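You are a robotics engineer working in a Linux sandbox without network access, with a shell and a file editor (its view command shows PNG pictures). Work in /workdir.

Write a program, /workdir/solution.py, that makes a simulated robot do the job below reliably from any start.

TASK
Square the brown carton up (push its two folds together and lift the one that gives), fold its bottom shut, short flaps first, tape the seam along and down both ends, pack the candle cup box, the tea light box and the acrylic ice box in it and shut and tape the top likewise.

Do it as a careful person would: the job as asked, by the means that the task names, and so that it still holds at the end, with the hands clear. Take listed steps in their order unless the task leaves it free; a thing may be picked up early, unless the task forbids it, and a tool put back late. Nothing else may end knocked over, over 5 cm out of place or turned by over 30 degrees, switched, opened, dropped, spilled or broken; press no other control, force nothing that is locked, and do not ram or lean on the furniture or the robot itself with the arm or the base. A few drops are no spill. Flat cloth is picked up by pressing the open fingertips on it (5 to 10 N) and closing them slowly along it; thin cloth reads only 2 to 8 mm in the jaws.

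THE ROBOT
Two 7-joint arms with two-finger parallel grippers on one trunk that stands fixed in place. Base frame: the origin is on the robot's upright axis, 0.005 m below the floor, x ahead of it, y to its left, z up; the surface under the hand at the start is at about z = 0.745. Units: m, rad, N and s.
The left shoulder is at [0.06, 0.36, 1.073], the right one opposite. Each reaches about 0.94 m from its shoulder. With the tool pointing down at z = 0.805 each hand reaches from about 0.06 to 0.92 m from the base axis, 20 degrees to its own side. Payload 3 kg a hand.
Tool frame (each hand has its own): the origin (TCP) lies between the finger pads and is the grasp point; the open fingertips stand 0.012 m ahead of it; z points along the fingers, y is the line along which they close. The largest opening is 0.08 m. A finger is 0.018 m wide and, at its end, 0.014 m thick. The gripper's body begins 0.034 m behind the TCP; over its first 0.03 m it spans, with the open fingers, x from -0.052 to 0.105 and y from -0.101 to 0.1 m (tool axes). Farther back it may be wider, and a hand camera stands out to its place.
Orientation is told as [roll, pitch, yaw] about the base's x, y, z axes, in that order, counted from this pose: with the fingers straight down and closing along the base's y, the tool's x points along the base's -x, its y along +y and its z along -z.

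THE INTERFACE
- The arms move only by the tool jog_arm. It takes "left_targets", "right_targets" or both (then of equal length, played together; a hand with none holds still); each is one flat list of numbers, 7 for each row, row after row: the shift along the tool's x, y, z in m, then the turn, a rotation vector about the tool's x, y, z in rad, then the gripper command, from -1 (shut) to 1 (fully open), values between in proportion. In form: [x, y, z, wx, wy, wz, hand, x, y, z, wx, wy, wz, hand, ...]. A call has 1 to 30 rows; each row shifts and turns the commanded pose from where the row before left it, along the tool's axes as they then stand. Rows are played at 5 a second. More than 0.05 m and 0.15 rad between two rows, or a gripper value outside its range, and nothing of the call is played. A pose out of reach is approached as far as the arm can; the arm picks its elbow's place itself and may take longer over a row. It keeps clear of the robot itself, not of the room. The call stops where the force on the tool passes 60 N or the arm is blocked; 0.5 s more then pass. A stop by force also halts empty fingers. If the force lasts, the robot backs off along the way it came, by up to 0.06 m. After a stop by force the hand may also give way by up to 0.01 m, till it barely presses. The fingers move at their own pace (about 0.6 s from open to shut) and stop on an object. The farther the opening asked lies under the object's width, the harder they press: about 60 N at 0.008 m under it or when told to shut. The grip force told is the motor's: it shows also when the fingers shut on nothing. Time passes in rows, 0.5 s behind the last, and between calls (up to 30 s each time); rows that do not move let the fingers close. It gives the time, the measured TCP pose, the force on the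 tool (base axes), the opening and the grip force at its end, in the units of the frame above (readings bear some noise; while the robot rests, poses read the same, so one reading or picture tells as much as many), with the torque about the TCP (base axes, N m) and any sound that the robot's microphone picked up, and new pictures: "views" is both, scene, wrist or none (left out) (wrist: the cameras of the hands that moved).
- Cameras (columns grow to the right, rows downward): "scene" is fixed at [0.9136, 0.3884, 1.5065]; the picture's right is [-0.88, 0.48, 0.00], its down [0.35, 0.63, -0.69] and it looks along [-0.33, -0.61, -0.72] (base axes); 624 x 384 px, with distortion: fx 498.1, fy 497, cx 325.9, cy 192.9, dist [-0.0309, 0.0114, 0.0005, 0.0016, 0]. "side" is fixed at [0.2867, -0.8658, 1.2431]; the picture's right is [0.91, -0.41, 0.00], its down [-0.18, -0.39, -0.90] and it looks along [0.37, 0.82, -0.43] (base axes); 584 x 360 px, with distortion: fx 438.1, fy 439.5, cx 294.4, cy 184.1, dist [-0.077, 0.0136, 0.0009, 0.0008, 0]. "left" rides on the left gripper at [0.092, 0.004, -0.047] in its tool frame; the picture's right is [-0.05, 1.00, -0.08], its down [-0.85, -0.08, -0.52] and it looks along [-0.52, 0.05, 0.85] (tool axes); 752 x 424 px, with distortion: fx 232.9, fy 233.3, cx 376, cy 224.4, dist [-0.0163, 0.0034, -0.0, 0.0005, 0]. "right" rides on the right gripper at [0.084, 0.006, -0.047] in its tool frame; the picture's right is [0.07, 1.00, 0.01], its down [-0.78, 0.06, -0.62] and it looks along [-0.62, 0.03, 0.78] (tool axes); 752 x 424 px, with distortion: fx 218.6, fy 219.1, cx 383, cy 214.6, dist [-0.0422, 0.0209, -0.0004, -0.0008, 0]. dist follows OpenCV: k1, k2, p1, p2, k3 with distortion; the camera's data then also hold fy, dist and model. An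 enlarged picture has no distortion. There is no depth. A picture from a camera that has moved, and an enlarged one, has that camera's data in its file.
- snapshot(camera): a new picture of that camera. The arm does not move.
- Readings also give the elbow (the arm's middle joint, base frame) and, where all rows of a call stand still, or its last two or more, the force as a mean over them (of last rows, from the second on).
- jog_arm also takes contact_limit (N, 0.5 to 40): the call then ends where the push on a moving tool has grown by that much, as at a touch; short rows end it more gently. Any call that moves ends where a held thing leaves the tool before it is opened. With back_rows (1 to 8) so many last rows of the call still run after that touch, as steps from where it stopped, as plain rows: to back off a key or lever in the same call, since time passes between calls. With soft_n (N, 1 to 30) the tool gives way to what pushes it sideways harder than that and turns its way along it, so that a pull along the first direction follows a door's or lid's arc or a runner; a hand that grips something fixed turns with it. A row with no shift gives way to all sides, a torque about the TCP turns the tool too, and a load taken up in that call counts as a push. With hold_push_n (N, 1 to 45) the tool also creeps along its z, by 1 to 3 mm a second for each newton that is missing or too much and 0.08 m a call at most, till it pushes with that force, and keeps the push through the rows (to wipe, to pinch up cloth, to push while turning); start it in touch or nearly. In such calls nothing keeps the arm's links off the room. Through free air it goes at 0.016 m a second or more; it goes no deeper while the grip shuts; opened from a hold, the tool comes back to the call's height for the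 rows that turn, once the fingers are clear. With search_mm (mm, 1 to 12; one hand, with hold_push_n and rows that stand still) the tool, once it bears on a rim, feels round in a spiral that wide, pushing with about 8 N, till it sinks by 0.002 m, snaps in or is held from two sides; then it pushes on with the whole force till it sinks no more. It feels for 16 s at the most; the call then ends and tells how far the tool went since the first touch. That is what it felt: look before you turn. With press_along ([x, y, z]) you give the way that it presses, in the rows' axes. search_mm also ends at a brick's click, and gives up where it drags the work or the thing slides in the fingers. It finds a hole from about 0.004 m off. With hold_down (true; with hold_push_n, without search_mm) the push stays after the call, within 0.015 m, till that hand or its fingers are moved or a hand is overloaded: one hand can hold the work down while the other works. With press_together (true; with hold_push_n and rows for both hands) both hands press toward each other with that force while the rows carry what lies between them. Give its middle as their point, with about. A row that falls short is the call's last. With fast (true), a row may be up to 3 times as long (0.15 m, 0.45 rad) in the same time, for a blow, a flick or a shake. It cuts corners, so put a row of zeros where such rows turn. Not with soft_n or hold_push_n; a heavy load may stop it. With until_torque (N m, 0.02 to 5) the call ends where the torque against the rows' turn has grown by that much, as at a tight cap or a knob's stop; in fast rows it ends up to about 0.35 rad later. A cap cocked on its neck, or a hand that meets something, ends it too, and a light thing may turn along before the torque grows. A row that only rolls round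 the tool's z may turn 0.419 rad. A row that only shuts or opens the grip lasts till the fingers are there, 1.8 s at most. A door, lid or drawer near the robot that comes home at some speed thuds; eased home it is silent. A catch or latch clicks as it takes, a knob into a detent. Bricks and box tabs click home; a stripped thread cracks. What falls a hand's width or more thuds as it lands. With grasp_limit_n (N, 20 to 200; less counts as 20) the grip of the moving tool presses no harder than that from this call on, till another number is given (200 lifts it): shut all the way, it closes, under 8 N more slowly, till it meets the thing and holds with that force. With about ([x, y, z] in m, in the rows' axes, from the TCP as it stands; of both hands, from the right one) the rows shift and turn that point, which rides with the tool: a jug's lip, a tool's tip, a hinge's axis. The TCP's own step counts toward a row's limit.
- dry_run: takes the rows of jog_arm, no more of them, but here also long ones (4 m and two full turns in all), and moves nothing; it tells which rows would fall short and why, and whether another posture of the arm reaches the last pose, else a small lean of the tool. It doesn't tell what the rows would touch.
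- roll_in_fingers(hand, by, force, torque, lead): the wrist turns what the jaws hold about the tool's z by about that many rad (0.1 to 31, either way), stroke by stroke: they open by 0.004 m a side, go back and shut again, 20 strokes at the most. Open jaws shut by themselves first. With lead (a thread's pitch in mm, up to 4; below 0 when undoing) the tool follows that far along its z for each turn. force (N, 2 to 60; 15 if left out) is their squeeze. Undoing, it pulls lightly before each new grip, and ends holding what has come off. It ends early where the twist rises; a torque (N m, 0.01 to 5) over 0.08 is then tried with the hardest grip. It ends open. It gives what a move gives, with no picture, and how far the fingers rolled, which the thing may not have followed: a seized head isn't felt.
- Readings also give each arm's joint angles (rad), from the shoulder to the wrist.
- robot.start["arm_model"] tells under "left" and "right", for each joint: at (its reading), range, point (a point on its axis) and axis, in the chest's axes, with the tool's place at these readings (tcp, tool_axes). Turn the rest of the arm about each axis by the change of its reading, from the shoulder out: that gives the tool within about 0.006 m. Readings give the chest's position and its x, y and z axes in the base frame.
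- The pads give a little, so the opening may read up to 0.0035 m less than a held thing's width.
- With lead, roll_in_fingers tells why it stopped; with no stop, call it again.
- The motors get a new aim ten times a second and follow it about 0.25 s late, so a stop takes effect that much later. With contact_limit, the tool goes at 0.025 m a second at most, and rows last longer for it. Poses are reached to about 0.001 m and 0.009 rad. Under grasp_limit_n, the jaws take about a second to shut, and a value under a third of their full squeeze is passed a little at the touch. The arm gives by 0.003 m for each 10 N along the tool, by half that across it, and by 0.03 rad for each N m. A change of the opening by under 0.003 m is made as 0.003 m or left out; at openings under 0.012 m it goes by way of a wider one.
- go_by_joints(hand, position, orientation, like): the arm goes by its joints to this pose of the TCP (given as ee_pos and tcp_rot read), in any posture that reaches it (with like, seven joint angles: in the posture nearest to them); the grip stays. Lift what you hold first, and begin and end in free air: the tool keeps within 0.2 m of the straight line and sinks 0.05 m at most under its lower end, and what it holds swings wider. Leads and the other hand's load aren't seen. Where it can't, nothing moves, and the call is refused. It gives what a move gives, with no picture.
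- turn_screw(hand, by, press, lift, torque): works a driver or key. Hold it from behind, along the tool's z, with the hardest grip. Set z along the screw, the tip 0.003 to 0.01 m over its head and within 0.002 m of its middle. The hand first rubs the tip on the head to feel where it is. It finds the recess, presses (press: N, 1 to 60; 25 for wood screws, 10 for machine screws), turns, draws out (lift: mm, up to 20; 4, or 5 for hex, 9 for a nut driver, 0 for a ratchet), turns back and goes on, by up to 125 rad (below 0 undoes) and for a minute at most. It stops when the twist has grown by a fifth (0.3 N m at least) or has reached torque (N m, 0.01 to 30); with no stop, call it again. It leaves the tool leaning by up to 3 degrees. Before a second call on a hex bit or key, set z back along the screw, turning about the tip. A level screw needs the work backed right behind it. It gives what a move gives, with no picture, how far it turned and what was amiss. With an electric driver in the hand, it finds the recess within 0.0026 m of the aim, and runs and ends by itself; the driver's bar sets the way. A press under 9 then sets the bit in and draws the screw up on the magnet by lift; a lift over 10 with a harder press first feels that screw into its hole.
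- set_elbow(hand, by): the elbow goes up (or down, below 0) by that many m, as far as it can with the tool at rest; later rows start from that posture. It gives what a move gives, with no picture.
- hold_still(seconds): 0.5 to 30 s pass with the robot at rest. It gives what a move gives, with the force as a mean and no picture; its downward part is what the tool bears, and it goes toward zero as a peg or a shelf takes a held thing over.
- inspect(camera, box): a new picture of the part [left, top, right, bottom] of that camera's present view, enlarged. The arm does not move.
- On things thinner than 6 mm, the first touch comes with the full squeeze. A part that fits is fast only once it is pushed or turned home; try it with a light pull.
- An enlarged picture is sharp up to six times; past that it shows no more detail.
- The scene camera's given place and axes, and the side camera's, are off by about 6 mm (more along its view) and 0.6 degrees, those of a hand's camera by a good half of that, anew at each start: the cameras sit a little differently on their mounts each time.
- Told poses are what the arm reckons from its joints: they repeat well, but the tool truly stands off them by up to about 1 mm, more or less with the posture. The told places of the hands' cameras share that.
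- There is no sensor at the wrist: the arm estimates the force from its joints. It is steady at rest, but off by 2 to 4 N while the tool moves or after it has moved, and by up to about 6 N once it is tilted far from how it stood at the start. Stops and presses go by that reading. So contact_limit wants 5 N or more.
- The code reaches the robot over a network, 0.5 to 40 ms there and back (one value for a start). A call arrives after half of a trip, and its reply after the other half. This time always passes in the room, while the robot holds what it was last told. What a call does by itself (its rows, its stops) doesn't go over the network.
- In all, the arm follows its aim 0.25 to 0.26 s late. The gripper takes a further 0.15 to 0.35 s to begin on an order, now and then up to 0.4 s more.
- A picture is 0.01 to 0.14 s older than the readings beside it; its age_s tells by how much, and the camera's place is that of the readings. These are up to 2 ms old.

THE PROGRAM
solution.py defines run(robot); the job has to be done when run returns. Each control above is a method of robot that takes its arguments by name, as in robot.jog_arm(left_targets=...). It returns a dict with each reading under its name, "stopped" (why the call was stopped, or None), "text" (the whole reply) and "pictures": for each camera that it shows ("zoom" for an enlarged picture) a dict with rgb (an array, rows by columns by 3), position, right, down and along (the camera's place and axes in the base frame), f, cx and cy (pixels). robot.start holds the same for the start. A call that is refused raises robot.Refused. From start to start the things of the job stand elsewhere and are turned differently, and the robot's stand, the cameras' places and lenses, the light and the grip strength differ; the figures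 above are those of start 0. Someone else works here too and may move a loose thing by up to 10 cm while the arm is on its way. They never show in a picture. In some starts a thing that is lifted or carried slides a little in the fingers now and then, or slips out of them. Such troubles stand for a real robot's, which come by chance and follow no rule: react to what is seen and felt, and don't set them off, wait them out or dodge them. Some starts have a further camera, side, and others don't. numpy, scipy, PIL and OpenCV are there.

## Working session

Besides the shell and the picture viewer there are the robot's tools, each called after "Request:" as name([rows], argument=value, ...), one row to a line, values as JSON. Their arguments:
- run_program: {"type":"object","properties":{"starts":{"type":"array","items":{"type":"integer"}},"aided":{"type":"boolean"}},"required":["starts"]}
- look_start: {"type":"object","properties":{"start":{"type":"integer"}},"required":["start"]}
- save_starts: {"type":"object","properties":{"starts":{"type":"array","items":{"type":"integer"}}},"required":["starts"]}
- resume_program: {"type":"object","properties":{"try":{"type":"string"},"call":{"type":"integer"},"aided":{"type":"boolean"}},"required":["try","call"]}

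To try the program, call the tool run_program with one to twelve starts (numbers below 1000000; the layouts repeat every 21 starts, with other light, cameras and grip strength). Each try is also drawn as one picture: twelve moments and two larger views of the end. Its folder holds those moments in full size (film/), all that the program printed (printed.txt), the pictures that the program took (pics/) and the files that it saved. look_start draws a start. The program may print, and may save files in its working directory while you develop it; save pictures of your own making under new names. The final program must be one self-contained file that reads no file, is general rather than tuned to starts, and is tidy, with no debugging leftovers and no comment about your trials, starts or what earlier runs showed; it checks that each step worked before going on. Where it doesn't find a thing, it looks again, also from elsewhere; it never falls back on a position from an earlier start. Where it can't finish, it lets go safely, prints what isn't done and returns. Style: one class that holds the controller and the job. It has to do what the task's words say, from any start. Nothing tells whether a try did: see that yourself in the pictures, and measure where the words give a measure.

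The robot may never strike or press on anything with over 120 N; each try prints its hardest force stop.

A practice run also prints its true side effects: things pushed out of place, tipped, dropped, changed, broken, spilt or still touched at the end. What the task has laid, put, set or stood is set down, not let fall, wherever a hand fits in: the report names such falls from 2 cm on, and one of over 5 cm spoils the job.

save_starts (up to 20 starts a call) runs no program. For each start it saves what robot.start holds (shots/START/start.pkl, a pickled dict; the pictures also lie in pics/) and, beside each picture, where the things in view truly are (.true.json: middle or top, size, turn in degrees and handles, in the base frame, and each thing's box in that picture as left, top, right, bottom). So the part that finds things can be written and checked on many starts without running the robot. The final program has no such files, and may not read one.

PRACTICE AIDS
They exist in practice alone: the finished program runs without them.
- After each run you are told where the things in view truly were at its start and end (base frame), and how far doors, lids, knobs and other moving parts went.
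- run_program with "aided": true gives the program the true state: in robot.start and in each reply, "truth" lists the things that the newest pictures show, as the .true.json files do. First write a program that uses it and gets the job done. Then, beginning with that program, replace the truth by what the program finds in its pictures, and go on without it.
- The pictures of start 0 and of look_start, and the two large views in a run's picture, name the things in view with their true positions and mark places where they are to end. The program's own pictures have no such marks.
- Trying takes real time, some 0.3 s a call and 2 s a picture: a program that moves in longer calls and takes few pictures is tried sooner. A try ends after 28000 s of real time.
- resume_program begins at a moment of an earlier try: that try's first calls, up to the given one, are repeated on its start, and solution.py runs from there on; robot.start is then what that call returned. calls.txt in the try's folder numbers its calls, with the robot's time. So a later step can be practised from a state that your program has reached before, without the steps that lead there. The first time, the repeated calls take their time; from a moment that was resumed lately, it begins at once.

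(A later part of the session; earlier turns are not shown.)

```bash
cd /workdir && cat src/c_look.py src/d_plan.py
```

```text
    # ------------------------------------------------------------------ looking

    def look(self, hands=HANDS):
        self.settle(hands, views="wrist")
        return [view_of(self.reading["pictures"][hand], self.mounts[hand]) for hand in hands]

    def look_round(self, offset):
        views = []
        for x, y, z, inward, tilt in SURVEY:
            self.move({hand: (offset + [x, y * SIDE[hand], z], lean(-heading(-inward * SIDE[hand]), tilt), OPEN)
                       for hand in HANDS})
            views += self.look()
        self.home(*HANDS)
        return views

    def spot(self, views, item, within, yaws, height=0.0):
        """A thing as the views bear it out best, and the share of its edges that show. A box may lie on either face,
        on the table or on the flat carton; a carton that is not yet squared may stand at any angle."""
        trials = laid(item, self.table) if item.name in BOXES else [changed(item)]
        if item.name in BOXES and not height and self.carton.lying:
            trials += laid(item, self.table + 3 * BOARD)
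        if item.name == "carton" and item.angle != FLAT and not self.squared:
            trials += [changed(item, angle=float(angle)) for angle in range(3, 85 if item.lying else 115, 13)]
        outside = self.carton if self.squared and item.name in BOXES else None
        found = [(locate(views, trial, within, yaws, height=height, outside=outside), trial) for trial in trials]
        return max(found, key=lambda entry: entry[0] + 0.04 * (entry is found[0]))[::-1]

    def make_out(self, views):
        """Finds the things of the job anywhere ahead. Returns the names of those that do not show."""
        middle, self.table = np.array([0.65, -0.05, 0.0]), TABLE
        found = [self.spot(views, thing(name, middle), 0.55, np.arange(0, 180, 6), 0.012) for name in BOXES]
        self.table = np.median([box.middle[2] - box.size[2] / 2 for box, _ in found])
        flat = thing("carton", middle + UP * (self.table + BOARD), lying=True, angle=FLAT, folds=np.zeros(4), lower_fold=0)
        found += [self.spot(views, item, 0.6, np.arange(-180, 180, 3))
                  for item in (thing("tape gun", middle + UP * (self.table + 0.029)), flat)]
        *self.boxes, self.gun, self.carton = map(first, found)
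        return [item.name for item, support in found if support < 0.27]

    def survey(self):
        """Finds the things, the table's height and edges, and how the hands' cameras truly sit."""
        for offset in (Y * -0.06, X * 0.03 - Y * 0.15):
            views = self.look_round(offset)
            missing = self.make_out(views)
            if not missing:
                break
        require(not missing, "not to be seen: " + ", ".join(missing))
        things = [*self.boxes, self.gun, self.carton]
        rise = self.touch_table(things) - self.table
        self.table += rise
        for item in things:
            item.middle[2] = self.table + item.size[2] / 2 if item.name in BOXES else item.middle[2] + rise
        errors = [(mount, "error", step) for mount in self.mounts.values() for step in np.diag([0.003] * 3 + [0.006] * 3)]
        fit(views, things, errors + [knob for item in things for knob in knobs_of(item)])
        self.leaflet = thing("leaflet", [0.8, -0.05, self.table])
        if locate(views, self.leaflet, 0.5, np.arange(-180, 20, 2), tries=10) < 0.45:
            self.leaflet = None
        self.table_edges = table_edges(views, self.table, np.array([item.middle for item in [*things, self.leaflet] if item]))
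        if self.leaflet:
            self.table_edges.append(short_of_wall(self.leaflet, self.table_edges))
        self.gun_home = changed(self.gun)

    def touch_table(self, things):
        """Feels for the table's height at a bare spot among the things."""
        blocks = blocks_of(things)
        spots = np.random.default_rng(0).dirichlet([0.5] * len(things), 800) @ [item.middle for item in things]
        spots[:, 2] = self.table + 0.012
        ways = [(hand, (0 * X, lean(heading(yaw), 0), jaws(0.014))) for hand in HANDS for yaw in range(90, 271, 30)]
        spot = spots[np.argmin(risk(clearance(spots[:, None], blocks) - 0.03, most_room(ways, spots, blocks)) + 0.1 * spots @ X)]
        hand, (_, *rest) = max(ways, key=lambda way: most_room([way], spot, blocks))
        self.travel({hand: (spot + UP * 0.025, *rest)})
        require(not self.move({hand: (spot - UP * 0.02,)}, speed=0.012, contact_limit=6), "the table is not where it seems")
        height = self.pose(hand)[0][2] - 0.0123
        self.home(hand)
        return height

    def vantage(self, hand, item, swing, distance):
        """A pose from which a hand's camera sees a thing, past the carton if that stands before it."""
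        out, options = heading(bearing(shoulder(hand) - item.middle) - swing * SIDE[hand]), []
        screens = [] if item is self.carton else shape(self.carton)[0]
        for away in np.linspace(-0.04, 0.26, 6):
            position, axes = np.r_[(item.middle + out * away)[:2], self.table + 0.33], lean(out, 150 * away - 15)
            beyond = max(strain(hand, position, axes) - 0.97, 0.3 - position[0], 0)
            seen = in_sight(outline(item), position + axes @ CAMERA, screens).mean()
            options.append((1000 * beyond - seen + 2 * abs(away - distance), (position, axes, OPEN)))
        return min(options, key=first)[1]

    def look_from(self, goals):
        """Travels to poses, by way of home where an empty arm has twisted, and looks with those hands."""
        self.home(*(hand for hand in goals if self.twist(hand) > 0.8 and not self.load))
        self.travel(goals)
        return self.look(list(goals))

    def find(self, item):
        """Looks where a thing is now, from other places too if need be. Returns the views that show it.
        The carton has the table's colour, so it takes both cameras to tell its edges from the table's."""
        hands, looks = nearer_hands(item), [(15, 0.2, 0.22), (45, 0.2, 0.3)]
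        if item is not self.carton:
            hands, looks = hands[:1], [*looks, (15, -0.04, 0.3)]
            self.make_way(*hands)
        for swing, distance, within in looks:
            views = self.look_from({hand: self.vantage(hand, item, swing, distance) for hand in hands})
            seen, support = self.spot(views, item, within, item.yaw + np.arange(-90, 90, 3))
            self.log("found", seen, support)
            if support > (0.35 if item is self.carton else 0.5) - 0.08 * near(seen, item, 0.03, 10):
                vars(item).update(vars(seen))
                return views
        raise RuntimeError("the %s is not to be seen" % item.name)

    def approach(self, item, goals):
        """Travels to poses close by a thing, and makes sure that it has not been moved meanwhile."""
        views, there, elsewhere = self.look_from(goals), changed(item), changed(item)
        support = fit(views, [there], knobs_of(there))
        gain = locate(views, elsewhere, 0.12, item.yaw + np.arange(-30, 31, 3)) - support
        seen = elsewhere if gain > 0.12 else there
        self.log("approach", item, there, elsewhere, gain, support)
        require(near(seen, item, 0.008 if support > 0.33 else 0.02, 6), "the %s has been moved" % item.name)

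    def find_carton(self):
        """Looks at the standing carton, and at how far each of its upper flaps is folded."""
        views = self.find(self.carton)
        for index in (1, 3, 0, 2):
            self.carton.folds[index] = seen_fold(views, self.carton, index)
        fit(views, [self.carton], knobs_of(self.carton))
        self.log("carton", views)

    # ------------------------------------------------------------------ planning

    def on_table(self, points):
        """How far each point lies inside the table's edges."""
        return np.min([1 + 0 * points @ X] + [offset - points @ normal for normal, offset in self.table_edges], axis=0)

    def standing(self, place, yaw, shut, folds=0.0):
        """The squared carton as it would stand on its flaps' tips or on its shut bottom."""
        middle = np.r_[place[:2], self.table + (TO_SHUT_FACE if shut else TO_FLAP_TIPS)]
        return thing("carton", middle, yaw, lying=False, angle=90.0, folds=np.full(4, folds), lower_fold=90 * shut)

    def upended(self, carton):
        """The carton on its flaps' tips at the place of the work, turned the shortest way for work on the short flaps."""
        yaw = carton.yaw + wrap(self.work.yaws[False] - carton.yaw, 180)
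        return changed(self.standing(self.work.place, yaw, False), angle=carton.angle)

    def ways_to_raise(self, carton, away):
        """The ways to the lying carton's flap of those hands that reach the place where it is to stand."""
        ways, goal = raising(carton, away), self.upended(carton)
        return [(hand, pose) for hand, pose in ways if strain(hand, *dangling(pose, carton, goal, 0.06)) < 0.995] or ways

    def work_at(self, yaw, long, states):
        """The hands' outermost stages round a carton at the origin, and the room that this work takes up.
        Each state tells whether the carton stands on its shut bottom, and whether its upper end is being closed."""
        stages, items = [], []
        for shut, closing in states:
            carton = self.standing(np.zeros(2), yaw, shut, -55.0 * shut)
            stages += [{"left": on_flap(*flap, 12)} for flap in swivelling(carton, carton.middle, -90)[::3]]
            items += [changed(carton, yaw=yaw + by) for by in (0, 30, 60)]
            if shut:
                stages += [bending(held_flaps(carton, long), *stage) for stage in ((107, 0.08), (55, 0))]
            elif long:
                stages += [clasping(carton, *stage) for stage in ((0, 0, -0.03), (0.06, 60, 0), (0.06, 120, 0), (-0.048, 180, -0.03))]
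            if closing:
                guns = [rolling(carton, *place) for place in TAPE_CORNERS if long]
                stages += [pushing(carton, sides(carton, long), *stage) for stage in ((-62, 0.05), (-25, 0))]
                stages += [trapping(carton, fold, 0, away) for fold in (carton.folds[1], 60) for away in (0, 0.04) if not long]
                stages += [{"right": (gun.middle, gun.frame @ DOWN)} for gun in guns]
                items += guns
        return stages, taken_up(stages, items)

    def plan_work(self):
        """Chooses where the carton is to stand, and its yaws for work on the long and on the short flaps."""
        places, options = level_grid(X * 0.56, 10, 0.016).reshape(-1, 3), {True: [], False: []}
        states = (False, True), (True, False), (True, True)
        for long, yaw in ((True, 0), (True, 5), (True, 10), (False, -100), (False, -90), (False, -80)):
            stages, points = self.work_at(yaw, long, states[::2])
            leaflet, gun = (clearance(points + places[:, None], blocks_of([item])) for item in (self.leaflet, self.gun))
            cost = risk(reach_to_spare(stages, places), leaflet, self.on_table(places) - 0.11) + 0.1 * risk(gun.clip(0))
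            options[long].append((cost + 0.004 * abs(wrap(yaw, 90)) + 0.5 * length(places - X * 0.56), yaw))
        best = sum(np.min([*map(first, choices)], axis=0) for choices in options.values()).argmin()
        yaws = {long: min(choices, key=lambda choice: choice[0][best])[1] for long, choices in options.items()}
        ahead, whole = (np.concatenate([self.work_at(yaw, long, part)[1] for long, yaw in yaws.items()]) + places[best]
                        for part in (states[:2], states[::2]))
        self.work = SimpleNamespace(place=places[best], yaws=yaws, room_ahead=ahead, whole_room=whole,
                                    tall=self.standing(places[best], yaws[True], False, 45.0),
                                    splayed=self.standing(places[best], yaws[False], True, -55.0),
                                    gun=self.within_grasp(self.gun, [self.leaflet]))
        self.log("work")

    def plan_opening(self):
        """Chooses where the flat carton is to be opened. Returns it there, and the room that squaring it up takes."""
        flat, fixed, options = self.carton, blocks_of([self.leaflet, self.gun]), []
        shifts = level_grid(self.work.place - flat.middle * [1, 1, 0], 10, 0.02).reshape(-1, 3)
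        gun_way = self.way_of_gun(self.leaflet)
        for by in range(-100, 101, 10):
            turned, ajar = (changed(flat, yaw=flat.yaw + by, angle=angle) for angle in (FLAT, 35))
            stages, ways = [opening(turned, *stage) for stage in OPENING[::3]], self.ways_to_raise(ajar, 0.02)
            points = taken_up(stages + [dict(ways)], [turned])
            ends = flat.middle + heading(turned.yaw) * [[-0.095], [0.2]] + shifts[:, None]
            cost = risk(reach_to_spare(stages, shifts) - 0.01, most_room(ways, shifts, fixed) - 0.01,
                        clearance(points + shifts[:, None], fixed),
                        self.on_table(flat.middle + shifts) - 0.08, self.on_table(ends).min(axis=1) - 0.03)
            cost += 8 * (0.01 - self.apart(ajar, shifts, gun_way)).clip(0)
            options += [(effort, changed(turned, middle=flat.middle + shift), points + shift)
                        for effort, shift in zip(cost + 0.7 * length(shifts) + 0.001 * abs(by), shifts) if effort < 3]
        least = min(clearance(outline(flat), fixed), 0.01) - 0.003
        standing = [self.standing(self.work.place, yaw, True) for yaw in range(0, 180, 15)]
        for _, goal, points in sorted(options, key=first):
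            if clearance(taken_up([], between(flat, goal)), fixed) > least:
                return goal, np.r_[points, taken_up([], standing)]
        raise RuntimeError("there is no room to open the carton")

    def others(self, *items):
        names = [item.name for item in items]
        return [other for other in (self.leaflet, self.gun, self.carton, *self.boxes) if other and other.name not in names]

    def free_grips(self, item, pitches=PITCHES):
        return [way for way in grips(item, pitches) if room(*way, blocks_of(self.others(item))) > 0.002]

    def shifts_on_table(self, item, cells, cell):
        """The shifts that leave a thing safely on the table, and its outline after each."""
        shifts = level_grid(0 * X, cells, cell).reshape(-1, 3)
        rims = outline(item) + shifts[:, None]
        safe = self.on_table(rims).min(axis=1) > (0.005 if item.name in BOXES else -0.03)
        safe &= length((item.middle + shifts)[:, :2]) < 1.05
        return shifts[safe], rims[safe]

    def within_grasp(self, item, others, pitches=PITCHES):
        """The thing at the nearest place that it can slide to among the others, and where it is good to grip."""
        (shifts, rims), solid = self.shifts_on_table(item, 30, 0.01), blocks_of(others)
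        least = min(clearance(outline(item), solid), 0.006) - 0.002
        cost = risk(most_room(grips(item, pitches), shifts, solid) - 0.003) + 0.5 * length(shifts)
        ways = [way for way in tows(item) + presses(item) if room(*way, solid) > -0.005]
        cost += 0.2 * risk(most_room(ways or presses(item), shifts, solid).clip(0))
        cost += np.any([clearance(rims - shifts[:, None] * share, solid) < least for share in np.arange(0, 1, 0.1)], axis=0)
        require(cost.min(initial=1) < 1, "the %s cannot be got at" % item.name)
        return changed(item, middle=item.middle + shifts[cost.argmin()])

    def uncovering(self, item, pitches):
        """The least shift of the squared carton that leaves room to grip a thing or, failing this, one that leaves room to
        set it down elsewhere; else None."""
        carton, solid = self.carton, blocks_of(self.others(self.carton))
        shifts = self.shifts_on_table(changed(carton, folds=np.zeros(4)), 14, 0.015)[0]
        freed = np.max([np.minimum(room(hand, pose, blocks_of(self.others(item, carton))),
                                   clearance(arm_points(hand, *pose) - shifts[:, None], bulk(carton)) - 0.008)
                        for hand, pose in grips(item, pitches)], axis=0)
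        points = taken_up([shifting(carton)], [carton])
        passing = np.min([clearance(points + shifts[:, None] * share, solid) for share in np.linspace(0.2, 1, 5)], axis=0)
        stages = [shifting(carton), {nearer_hands(item)[0]: (carton.middle, DOWN)}]
        cost = risk(passing, reach_to_spare(stages, shifts), self.on_table(carton.middle + shifts) - 0.06)
        away = shifts @ unit(carton.middle - item.middle) * bool(self.free_grips(item))
        cost += np.minimum(risk(freed - 0.002), 1.15 - 4.5 * away.clip(0, 0.12)) + 0.5 * length(shifts) + (length(shifts) < 0.021)
        return shifts[cost.argmin()] if cost.min() < 1 else None

    def moves_ahead(self, item, shifts):
        """How often a thing would have to be moved again before it is used, for each shift of these."""
        work, fixed = self.work, [self.leaflet, self.work.gun if item.name in BOXES else None]
        upright = most_room(grips(item, PACKING.get(item.name, [0])[-1:]), shifts, blocks_of([work.splayed, *fixed]))
        hidden = [most_room(grips(item, PITCHES), shifts, blocks_of([carton, *fixed])) < 0.015 for carton in (work.tall, work.splayed)]
        in_the_way = np.minimum(self.apart(item, shifts, work.room_ahead), upright) < 0.015
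        return sum(hidden) + in_the_way + 3 * risk((self.apart(item, shifts, work.gun_way) - 0.012).clip(0)) * (item.name in BOXES)

    def apart(self, item, shifts, busy):
        return clearance(busy[busy[:, 2] < self.table + 0.08] - shifts[:, None], blocks_of([item]))

    def free_spot(self, item, busy, pitches):
        """The thing at a place that it can be lifted to and gripped at again, or None. That is clear of the busy points
        or, failing this, nearer the middle, where the other hand can take it on."""
        others, options = self.others(item), []
        solid, loose = blocks_of(others), blocks_of([other for other in others if other.name in (*BOXES, "tape gun")])
        for by in range(-90, 91, 30):
            turned = changed(item, yaw=item.yaw + by)
            if item.name in BOXES:
                turned.middle = np.r_[item.middle[:2], self.table + item.size[2] / 2]
            shifts, rims = self.shifts_on_table(turned, 40, 0.015)
            cost = risk(clearance(rims, solid) - 0.005, clearance(rims, loose) - 0.03, self.on_table(rims).min(axis=1) + 0.01)
            shifts, cost = shifts[cost < 1], cost[cost < 1]
            cost += risk(most_room([(hand, carried(pose, item, turned)) for hand, pose in self.free_grips(item)], shifts, solid) - 0.003)
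            shifts, cost = shifts[cost < 1], cost[cost < 1]
            margins = self.apart(turned, shifts, busy) - 0.012, most_room(grips(turned, pitches), shifts, solid) - 0.005
            effort = np.where(np.min(margins, axis=0) > 0, risk(*margins) + 0.5 * (length(shifts) + self.moves_ahead(turned, shifts)),
                              6 + 5 * length(item.middle + shifts - self.work.place)) + cost + 0.0003 * abs(by)
            options += [(value, changed(turned, middle=turned.middle + shift)) for value, shift in zip(effort, shifts)]
        least, spot = min(options, key=first, default=(6, item))
        if least >= 6:
            return None if near(item, spot, 0.04, 360) else spot
        waiting = [box for box in self.boxes if box is not item and clearance(busy, blocks_of([box])) < 0.012]
        return leaving_room([option for option in options if option[0] < 6], len(waiting))
```

```bash
cd /workdir && cat src/f_open.py src/g_flaps.py
```

```text
    # ------------------------------------------------------------------ squaring the carton up

    def lay_out(self):
        """Draws the flat carton toward its place till both hands have room to open it."""
        carton, blocks = self.carton, blocks_of(self.others(self.carton))
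        self.find(carton)
        for wanted in (0.03, 0.02, 0.012, 0.008, 0.004, 0):
            spare = [room(*way, blocks) for stage in OPENING for way in opening(carton, *stage).items()]
            spare.append(most_room(self.ways_to_raise(changed(carton, angle=35), 0.02), 0, blocks))
            if min(spare) > wanted or near(carton, self.work.flat, 0.012, 5):
                return
            self.slide(carton, self.work.flat)
        raise RuntimeError("the carton does not slide")

    def open_up(self):
        """Pushes the carton's two folds together and lifts the one that gives."""
        if self.carton.angle > 15 and most_room(self.ways_to_raise(self.carton, 0.02), 0, []) > -0.015:
            return
        self.lay_out()
        stages = [opening(self.carton, *stage) for stage in OPENING]
        self.approach(self.carton, {hand: raised(pose, 0.06) for hand, pose in stages[0].items()})
        self.move({hand: raised(pose, 0.012) for hand, pose in stages[0].items()}, speed=0.08)
        self.settle()
        self.aim = {hand: self.pose(hand) for hand in HANDS}
        self.move(*stages[:2], speed=0.03)
        self.carton.angle = 35.0
        for stage in stages[2:4]:
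            self.move(stage, speed=0.015)
        self.move(*stages[4:], speed=0.04, spin=0.25)
        self.log("opened")
        self.wait(SETTING)
        self.move(*stages[:5:-1], *(opening(self.carton, angle, -0.004, 12, 25) for angle in (35, 25)), speed=0.04, spin=0.25)
        self.move({hand: (position + axes[:, 0] * 0.02 + UP * 0.04,) for hand, (position, axes) in self.aim.items()}, speed=0.1)
        self.find(self.carton)
        require(self.carton.angle > 15, "the carton stays flat")

    def stand_up(self):
        """Lifts the half open carton by a bottom flap, and stands it on its top flaps."""
        carton = self.carton
        if not carton.lying:
            return
        self.open_up()
        hand, before = min(self.ways_to_raise(carton, 0.04), key=lambda way: toil(*way, []))
        pose, goal = dict(raising(carton))[hand], self.upended(carton)
        self.make_way(hand)
        self.approach(carton, {hand: raised(back_from(pose, 0.08), 0.05)})
        self.follow({hand: [raised(before, -0.02), raised(pose, -0.02), raised(pose, 0.005)]}, speed=0.1)
        self.shut_on_flaps([hand], lift=0.18)
        self.move({hand: dangling(pose, carton, goal, 0.06)}, speed=0.12)
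        self.log("hanging")
        self.move({hand: dangling(pose, carton, goal, 0)}, speed=0.04)
        vars(carton).update(vars(goal))
        self.let_go([hand])
        self.find_carton()

    def shear(self):
        """Works the carton past square by its short flaps, so that it springs back to square."""
        carton = self.carton
        goal = changed(self.upended(carton), angle=90.0)
        beyond = 135 if carton.angle < 90 else 70
        self.pinch(held_flaps(carton, False), 5 - np.mean(carton.folds[::2]), 10)
        self.move(bending(held_flaps(carton, False), 25, 0.03), speed=0.1)
        for start, end, seconds in ((carton.angle, beyond, SETTING), (beyond, 90, 0.5)):
            states = [changed(goal, angle=angle) for angle in np.linspace(start, end, 12)]
            self.move(*(bending(held_flaps(state, False), 25, 0.03) for state in states), speed=0.1, spin=0.45)
            self.wait(seconds)
        self.move(bending(held_flaps(goal, False), 12, 0.001), speed=0.05)
        vars(carton).update(vars(goal))
        self.let_go(HANDS)
        self.find_carton()
        require(abs(carton.angle - 90) < 3, "the carton does not stay square")
        self.squared = True

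    # ------------------------------------------------------------------ flaps

    def shut_on_flaps(self, hands, lift=0.0):
        self.settle(hands, SHUT)
        self.shift(hands, UP * lift)
        require(all(0.0012 < self.gap(hand) < 0.006 for hand in hands), "a flap is not in the fingers")

    def pinch(self, flaps, splay, tilt):
        """Takes hold of flaps that are splayed so far, and brings them to the hands' tilt."""
        poses = {hand: (*on_flap(*flap, splay, tilt), jaws(0.026 + 0.001 * abs(tilt - splay))) for hand, flap in flaps.items()}
        self.approach(self.carton, {hand: back_from(pose, 0.07) for hand, pose in poses.items()})
        self.move(poses, speed=0.08)
        self.move({hand: (*on_flap(*flap, tilt), jaws(0.02)) for hand, flap in flaps.items()}, speed=0.05)
        self.shut_on_flaps(flaps)

    def let_go(self, hands, opening=0.04):
        self.settle(hands, jaws(opening))
        self.withdraw(hands, 0.06)

    def splay(self, long):
        """Bends two opposite flaps outward till they stay there."""
        flaps, folds = held_flaps(self.carton, long), self.carton.folds[int(long)::2]
        if max(folds) < -25:
            return
        self.pinch(flaps, 0, 35 if long else 22)
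        stages = (45, 0), (60, 0.01), (75, 0.03), (90, 0.05), (107, 0.08), (90, 0.06), (70, 0.03), (55, 0.01), (55, 0.001)
        self.move(*(bending(flaps, *stage) for stage in stages), speed=0.1, spin=0.5)
        self.carton.folds[int(long)::2] = -52
        self.let_go(HANDS)
        self.find_carton()
        require(max(self.carton.folds[int(long)::2]) < -25, "the flaps do not stay out")

    def swivel(self, long):
        """Turns the carton till its long or its short walls face the hands."""
        by = wrap(self.work.yaws[long] - self.carton.yaw + 60, 180) - 60
        self.draw_by_flap(changed(self.carton, middle=self.work.place + UP * self.carton.middle[2], yaw=self.carton.yaw + by))

    def draw_by_flap(self, goal):
        """Slides and turns the carton to a goal by its near flap."""
        carton = self.carton
        flaps, splay = swivelling(carton, goal.middle, goal.yaw - carton.yaw), -carton.folds[flap_index(carton, near_flap(carton))]
        tilt = np.clip(splay, 0, 20)
        self.make_way("left")
        self.pinch({"left": flaps[0]}, splay, tilt)
        self.move(*(bending({"left": flap}, tilt, 0.001) for flap in flaps), speed=0.08, spin=0.5)
        vars(carton).update(vars(goal))
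        self.let_go(["left"])
        self.find_carton()
        require(near(carton, goal, 0.02, 6), "the carton does not follow")

    def push_in(self, outs, deepest):
        """Pushes flaps in, and holds them till their creases have set."""
        self.move(pushing(self.carton, outs, -62), speed=0.1)
        self.move(*(pushing(self.carton, outs, fold) for fold in np.linspace(-55, deepest, 20)), speed=0.045)
        self.log("pushed")
        self.wait(SETTING)
        self.move(*(pushing(self.carton, outs, fold) for fold in (90, 75, 60, 45)), speed=0.04)
        self.withdraw(outs, 0.06)

    def fold_short_flaps(self, deepest):
        """Folds both at once, so that each hand holds the carton against the other."""
        carton, outs = self.carton, sides(self.carton, False)
        self.approach(carton, pushing(carton, outs, -62, 0.05))
        self.push_in(outs, deepest)
        carton.folds[::2] = deepest / 2
        self.find_carton()
        require(min(carton.folds[::2]) > 35, "a short flap stands up again")

    def fold_last_flap(self):
        """One hand braces the carton at its folded long flap while the other one pushes the second in."""
        carton, outs = self.carton, sides(self.carton, True)
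        pusher, holder = sorted(HANDS, key=lambda hand: carton.folds[flap_index(carton, outs[hand])])
        down, flap = bracing(carton, holder), {pusher: outs[pusher]}
        self.approach(carton, {holder: raised(down[0], 0.03), **pushing(carton, flap, -62, 0.05)})
        self.follow({holder: down}, speed=0.05)
        self.log("braced")
        self.push_in(flap, 100)
        self.follow({holder: down[::-1]}, speed=0.04)
        carton.folds[1::2] = 50
        self.find_carton()
        require(min(carton.folds[1::2]) > 33, "a long flap stands up again")

    def trap_short_flaps(self):
        """The right hand holds the short flaps shut while the left one rolls the far long flap over them. Then the
        right one presses that flap home, so that it keeps them down."""
        carton, out = self.carton, far_side(self.carton)
        index = flap_index(carton, out)
        rest = min(carton.folds[index], 45)
        before = trapping(carton, rest, 0.07, 0.04)
        self.approach(carton, {**before, "left": (*raised(before["left"], 0.05), jaws(0.036))})
        self.move(before, trapping(carton, rest, 0.07), speed=0.08)
        self.shut_on_flaps(["left"])
        self.move(*(trapping(carton, fold, -0.003) for fold in np.linspace(rest, 40, 10)), trapping(carton, 45, 0.02),
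                  trapping(carton, 63, 0.06), speed=0.06, spin=0.5)
        down = pressing(carton, out)
        self.follow({"right": [raised(down[2], 0.025), down[2]]}, speed=0.06)
        self.let_go(["left"], 0.014)
        self.log("handed over")
        self.follow({"right": down[3:]}, speed=0.04)
        self.wait(SETTING)
        self.follow({"right": down[::-1]}, speed=0.04)
        carton.folds[::2], carton.folds[index] = 85, 50
        self.find_carton()
        require(carton.folds[index] > 36, "the long flap does not stay over the short ones")

    def clasp(self, turned, height, lift):
        """Takes the carton between the fingertips of both hands, and lifts it."""
        carton, outs = self.carton, sides(self.carton, True)
        self.approach(carton, {hand: (carton.middle + slant(out, 35) * 0.22, lean(out, 25), OPEN) for hand, out in outs.items()})
        self.move(*(clasping(carton, height + over, turned, -away) for over, away in ((0.17, 0.06), (0.06, 0.04), (0, 0.03))))
        self.settle()
        self.aim = {hand: self.pose(hand) for hand in HANDS}
        free = self.force("left") - self.force("right")
        self.move(clasping(carton, height, turned, SQUEEZE), speed=0.04)
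        self.move(clasping(carton, height + lift, turned, SQUEEZE), speed=0.07)
        self.log("clasped", (self.force("left") - self.force("right") - free) @ outs["left"])
        require((self.force("left") - self.force("right") - free) @ outs["left"] > 5, "the carton is not clasped")

    def bring_carton(self, place):
        """Brings the squared carton to a place, turned as the work wants it."""
        carton, long = self.carton, abs(wrap(self.carton.yaw, 180)) < 45
        goal = changed(carton, middle=np.r_[place[:2], carton.middle[2]], yaw=carton.yaw + wrap(self.work.yaws[long] - carton.yaw, 180))
        if near(carton, goal, 0.02, 6):
            return
        if min(carton.folds) < 20:
            return self.draw_by_flap(goal)
        turned = 2 * carton.lower_fold
        self.clasp(turned, 0.02, 0.015)
        self.move(*(clasping(step, 0.035, turned, SQUEEZE) for step in between(carton, goal)),
                  *(clasping(goal, 0.021, turned, squeeze) for squeeze in (SQUEEZE, -0.03)), speed=0.05, spin=0.3)
        self.move(clasping(goal, 0.19, turned, -0.06))
        vars(carton).update(vars(goal))
        self.find_carton()

    def restore_carton(self):
        self.bring_carton(self.work.place)

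    def turn_over(self):
        """Turns the carton between both hands onto its shut bottom."""
        carton = changed(self.carton)
        if carton.lower_fold:
            return
        self.clasp(0, 0, 0.06)
        self.move(*(clasping(carton, 0.06, turned, SQUEEZE) for turned in range(6, 181, 6)),
                  clasping(carton, -0.035, 180, SQUEEZE), speed=0.07)
        self.move(clasping(carton, -0.05, 180, SQUEEZE), speed=0.025, contact_limit=8)
        self.log("turned")
        vars(self.carton).update(vars(self.standing(carton.middle, carton.yaw, True)))
        self.work.room_ahead = NOWHERE
        self.move(clasping(carton, -0.047, 180, -0.03), speed=0.06)
        self.move(clasping(carton, 0.17, 180, -0.06))
        self.find_carton()

    def shows_inside(self, box):
        views, carton = self.find(self.carton), self.carton
        return tinted(views, changed(box, middle=carton.middle, yaw=carton.yaw, size=(LENGTH, WIDTH, 2 * SHORT_HINGE))) > 0.08

    def set_in(self, box):
        """Sets a box crosswise into the carton, at any depth that lets the flaps shut."""
        offset, height, roll, *pitches = PACKING[box.name]
        self.clear_away(box, self.work.room_ahead, pitches)
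        along = heading(wrap(self.carton.yaw - 90, 180) + 90)
        middle = np.r_[(self.carton.middle + along * offset)[:2], self.table + height]
        goals = [changed(box, middle=middle, yaw=bearing(along) + by, frame=turn(np.cross(along, UP), roll)) for by in (90, -90)]
        goal, over = self.take(box, goals, pitches), 0.095 if roll else 0.06
        self.approach(self.carton, {self.load.hand: raised(self.holding(goal), over + 0.04)})
        self.set_down(goal, over, slack=0.08 - height)

    def pack(self, name):
        """Packs a box, unless an attempt that was cut short has left it in the carton."""
        box = next(box for box in self.boxes if box.name == name)
        if not ((box is self.slipped or near(box, self.carton, 0.06, 360)) and self.shows_inside(box)):
            self.set_in(box)
        self.boxes = [other for other in self.boxes if other is not box]
```

```bash
cd /workdir && cat src/h_tape.py src/j_job.py; cat dev/mk.sh dev/retry.py dev/t_one.py
```

```text
    # ------------------------------------------------------------------ tape

    def hold_down(self, along, axes, opening):
        """Presses the left fingertips on the long flaps, so that they lie shut."""
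        pose = touching(self.carton.middle + seam(self.carton) * along + UP * TO_SHUT_FACE, UP, axes), axes, jaws(opening)
        if self.holding_down:
            self.travel({"left": raised(pose, 0.07)})
        else:
            self.approach(self.carton, {"left": raised(pose, 0.07)})
        free = self.force("left")[2]
        self.move({"left": raised(pose, 0.005)}, speed=0.05)
        self.move({"left": raised(pose, -0.006)}, speed=0.02)
        self.shift(["left"], UP * 0.00035 * (self.force("left")[2] - free - HOLDING_FORCE), speed=0.02)
        self.holding_down = True
        self.log("holding")

    def roll(self, *places, speed=0.04):
        """Brings the gun's roller through places: along the seam, over the carton's middle, and the gun's slope."""
        way = []
        for place in places:
            count = int(abs(place[2] - self.roller[2]) / 5) + 1
            way += [self.holding(rolling(self.carton, *step)) for step in np.linspace(self.roller, place, count + 1)[1:]]
            self.roller = np.array(place)
        self.follow({"right": way + way[-1:] * 2}, speed=speed, spin=0.45)
        self.log("roll")

    def roller_place(self):
        position, axes = self.pose("right")
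        offset = position + axes @ (self.load.offset + self.load.axes @ ROLLER) - self.carton.middle
        return np.array([offset @ seam(self.carton), offset[2]])

    def press(self, normal, *places):
        """Rolls through places on a surface whose normal is given in the section. Tape sticks only under a firm
        roller, so each aim lies as far beyond where the roller stands as the arm gives under the rolling force."""
        for place in places:
            lever = np.cross(rolling(self.carton, *place).frame @ ROLLER, seam(self.carton) * normal[0] + UP * normal[1])
            beyond = 0.001 + ROLLING_FORCE * (0.00015 + 0.03 * lever @ lever)
            self.roll(place - np.r_[normal, 0] * ((place[:2] - self.roller_place()) @ normal + beyond))

    def feel(self, normal):
        """Brings the roller onto a surface."""
        direction = seam(self.carton) * normal[0] + UP * normal[1]
        free = self.force("right") @ direction
        for _ in range(6):
            self.press(normal, self.roller)
            if self.force("right") @ direction - free > 4 or "rip" in self.heard():
                return
        raise RuntimeError("the roller does not meet the carton")

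    def straighten_gun(self):
        """The left hand looks at the hanging gun, and pushes it straight where it has drooped in the right one's fingers."""
        load, ahead, (position, axes) = self.load, seam(self.carton), self.aim["right"]
        for _ in range(3):
            self.travel({"left": (self.carton.middle - ahead * 0.04 + UP * 0.34, lean(-ahead, 45), OPEN)})
            self.look_at_load("left", (0, 7, 14, 21))
            if load.axes[2, 0] < sin(2.5):
                return
            load.axes, tool = DOWN, lean(axes[:, 2], 70)
            pose = touching(position + axes @ (load.offset + DOWN @ SIDE_PLATE - UP * 0.005), axes[:, 2], tool), tool, jaws(0.014)
            before, away = ((pose[0] + axes[:, 2] * distance, *pose[1:]) for distance in (0.08, 0.16))
            self.follow({"left": [raised(away, 0.1), before]})
            self.follow({"left": [pose] * 3}, speed=0.04)
            self.log("straightened")
            self.follow({"left": [before, raised(away, 0.1)]})
        raise RuntimeError("the tape gun does not sit straight")

    def tape_far_end(self):
        self.roll((0.112, 0.005, 10))
        self.feel((1, 0))
        self.press((1, 0), *((0.1, height, 10) for height in (0.005, 0.024, 0.042)))
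        self.roll((self.roller[0], 0.064, 10), (0.087, 0.064, 10))

    def tape_seam(self):
        """Rolls along the seam, while the left hand changes from its near end to its far one."""
        left = sides(self.carton, True)["left"]
        places = [(along, 0.06, slope) for along, slope in SEAM]
        self.feel((0, 1))
        self.press((0, 1), *places[:4])
        self.shift(["left"], UP * 0.06, speed=0.1)
        self.move({"left": (self.aim["left"][0] + left * 0.2 + UP * 0.03, lean(left, 15), jaws(0.028))})
        self.press((0, 1), *places[4:])
        self.hold_down(0.06, lean(left, 15), 0.028)

    def tape_near_end(self):
        """Rolls down the near wall and tips the gun till its blade cuts the tape."""
        self.roll((-0.097, 0.061, -52), (-0.117, 0.064, -62), (-0.117, 0.041, -65), (-0.111, 0.041, -65), speed=0.025)
        self.feel((-1, 0))
        self.press((-1, 0), *((-0.1, height, -65) for height in (0.038, 0.022, 0.005, 0.003)))
        for slope in range(-54, -11, 6):
            self.roll((*self.roller[:2], slope))
            if "snap" in self.heard():
                break
        self.roll((-0.13, 0.01, slope))

    def check_tape(self):
        """Looks at the strip from several places, since glare hides a part of it from any one."""
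        carton, hand = self.carton, nearer_hands(self.carton)[0]
        views = self.find(carton)
        self.make_way(hand)
        for out in (seam(carton), -seam(carton)):
            views += self.look_from({hand: (carton.middle + out * 0.1 + UP * 0.15, lean(out, 0), OPEN)})
        contrast = np.max([tape_contrast(view, carton) for view in views], axis=0)
        self.log("taped", contrast)
        require(contrast.min() > 0.08, "the tape does not lie along the seam and down both ends")

    def tape(self):
        """Lays one strip up the far end, along the seam and down the near end."""
        carton = self.carton
        self.clear_away(self.gun, self.work.whole_room)
        self.restore_carton()
        self.take(self.gun, [self.gun])
        self.home("right")
        self.roller = 0.14, 0.12, 10
        aside = np.array([0.6, -0.3, self.table + 0.36]), self.holding(rolling(carton, 0, 0, -70))[1]
        self.follow({"right": [aside, self.holding(rolling(carton, *self.roller))]})
        self.straighten_gun()
        self.hold_down(-0.07, lean(-seam(carton), 20), 0.074)
        self.roll(self.roller, (0.14, 0.005, 10), speed=0.15)
        self.settle(["right"])
        self.aim["right"] = self.pose("right")
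        self.tape_far_end()
        self.tape_seam()
        self.tape_near_end()
        self.holding_down = False
        self.shift(["left"], UP * 0.08, speed=0.1)
        self.home("left")
        self.roll((-0.13, 0.15, -10), speed=0.15)
        self.move({"right": aside})
        self.home("right")
        carton.folds[:] = 90
        self.set_down(changed(self.gun))
        self.check_tape()

    # ------------------------------------------------------------------ the job

    def come_clear(self):
        """Lets go, sets down what is held and brings the hands clear."""
        self.aim, self.holding_down = {hand: self.pose(hand) for hand in HANDS}, False
        load = self.load
        if load and not self.has_load():
            self.load, self.slipped = None, load.item
            load.item.middle = np.r_[self.aim[load.hand][0][:2], load.item.middle[2]]
        free = [hand for hand in HANDS if not self.load or hand != load.hand]
        self.settle(free, OPEN)
        with suppress(RuntimeError):
            self.withdraw(free, 0.03)
        self.home(*free)
        if self.load:
            self.home(load.hand)
            self.set_down(changed(load.item), over=0.05, slack=0.06)
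            self.home(load.hand)

    def recover(self):
        for _ in range(3):
            with suppress(RuntimeError, self.robot.Refused):
                return self.come_clear()
        raise RuntimeError("the hands do not come clear")

    def insist(self, step, *arguments):
        """Takes a step; where that fails, lets go, looks again and takes it anew."""
        for attempt in range(1, ATTEMPTS + 1):
            try:
                if self.work and attempt > 1:
                    self.find(self.carton) if self.carton.lying else self.find_carton()
                    if self.squared and step != self.pack:
                        self.restore_carton()
                return step(*arguments)
            except (RuntimeError, self.robot.Refused) as trouble:
                print("Trouble:", trouble)
                self.log("trouble")
                self.recover()
                if attempt == ATTEMPTS:
                    raise

    def parts(self):
        long_flaps = [(self.trap_short_flaps,), (self.swivel, True), (self.fold_last_flap,)]
        return [
            ("finding the things and making room", [(self.survey,), (self.make_room_to_open,)]),
            ("squaring the carton up", [(self.open_up,), (self.fetch_gun,), (self.stand_up,), (self.shear,)]),
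            ("folding the bottom shut", [(self.fold_short_flaps, 130), *long_flaps]),
            ("taping the bottom", [(self.make_room_to_tape,), (self.tape,)]),
            ("turning the carton over", [(self.turn_over,), (self.splay, True), (self.swivel, False), (self.splay, False)]),
            *(("packing the " + name, [(self.pack, name), (self.find_carton,)]) for name in PACKING),
            ("folding the top shut", [(self.restore_carton,), (self.fold_short_flaps, 105), *long_flaps]),
            ("taping the top", [(self.tape,)]),
            ("putting the tape gun back", [(self.put_gun_back,), (self.home, *HANDS)]),
        ]

    def run(self):
        parts = self.parts()
        try:
            while parts:
                for step in parts[0][1]:
                    self.insist(*step)
                parts.pop(0)
            print("The carton is packed, shut and taped.")
        except (RuntimeError, self.robot.Refused) as trouble:
            print("Stopped (%s). Not done: %s, and all that follows it." % (trouble, parts[0][0]))


#!/bin/bash
# usage: mk.sh test.py [run call]
cd /workdir; cat src/[a-w]_*.py src/x_aid.py "$1" > solution.py
if [ -n "$2" ]; then python3 -c "
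import sys,zlib,base64,glob
f=glob.glob('runs/$2/**/state_$3.pkl',recursive=True)[0]
print('BASE=$3;STATE=%r'%base64.b64encode(zlib.compress(open(f,'rb').read())))" >> solution.py; else echo "BASE=0;STATE=None" >> solution.py; fi
python3 -m py_compile solution.py

def run(robot):
    guarded(begin(robot, True))

def run(robot):
    s = begin(robot); s.until = s.done + 1
    log = Aided.log
    def more(s, tag, *a):
        log(s, tag, *a)
        if tag in ('braced', 'pushed'): zoom(s, 'scene', s.carton.middle + UP * 0.05, 0.16)
    Aided.log = more
    guarded(s)
```

```bash
cd /workdir && ls runs/117_start119/pics runs/117_start119/film | head -40; ls runs/116_start119/pics | head -60
```

```text
runs/117_start119/film:
00_0s.png
01_11s.png
02_51s.png
03_71s.png
04_91s.png
05_104s.png
06_127s.png
07_143s.png
08_173s.png
09_192s.png
10_227s.png
11_229s.png

runs/117_start119/pics:
109_scene.json
109_scene.png
000_left.json
000_left.png
000_right.json
000_right.png
000_scene.json
000_scene.png
000_side.json
000_side.png
002_left.json
002_left.png
002_right.json
002_right.png
005_left.json
005_left.png
005_right.json
005_right.png
007_left.json
007_left.png
007_right.json
007_right.png
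010_left.json
010_left.png
010_right.json
010_right.png
020_left.json
020_left.png
024_left.json
024_left.png
033_left.json
033_left.png
042_left.json
042_left.png
048_right.json
048_right.png
056_right.json
056_right.png
065_left.json
065_left.png
070_left.json
070_left.png
077_left.json
077_left.png
087_right.json
087_right.png
089_right.json
089_right.png
098_right.json
098_right.png
101_right.json
101_right.png
103_right.json
103_right.png
112_right.json
112_right.png
115_right.json
115_right.png
117_right.json
117_right.png
126_right.json
126_right.png
```

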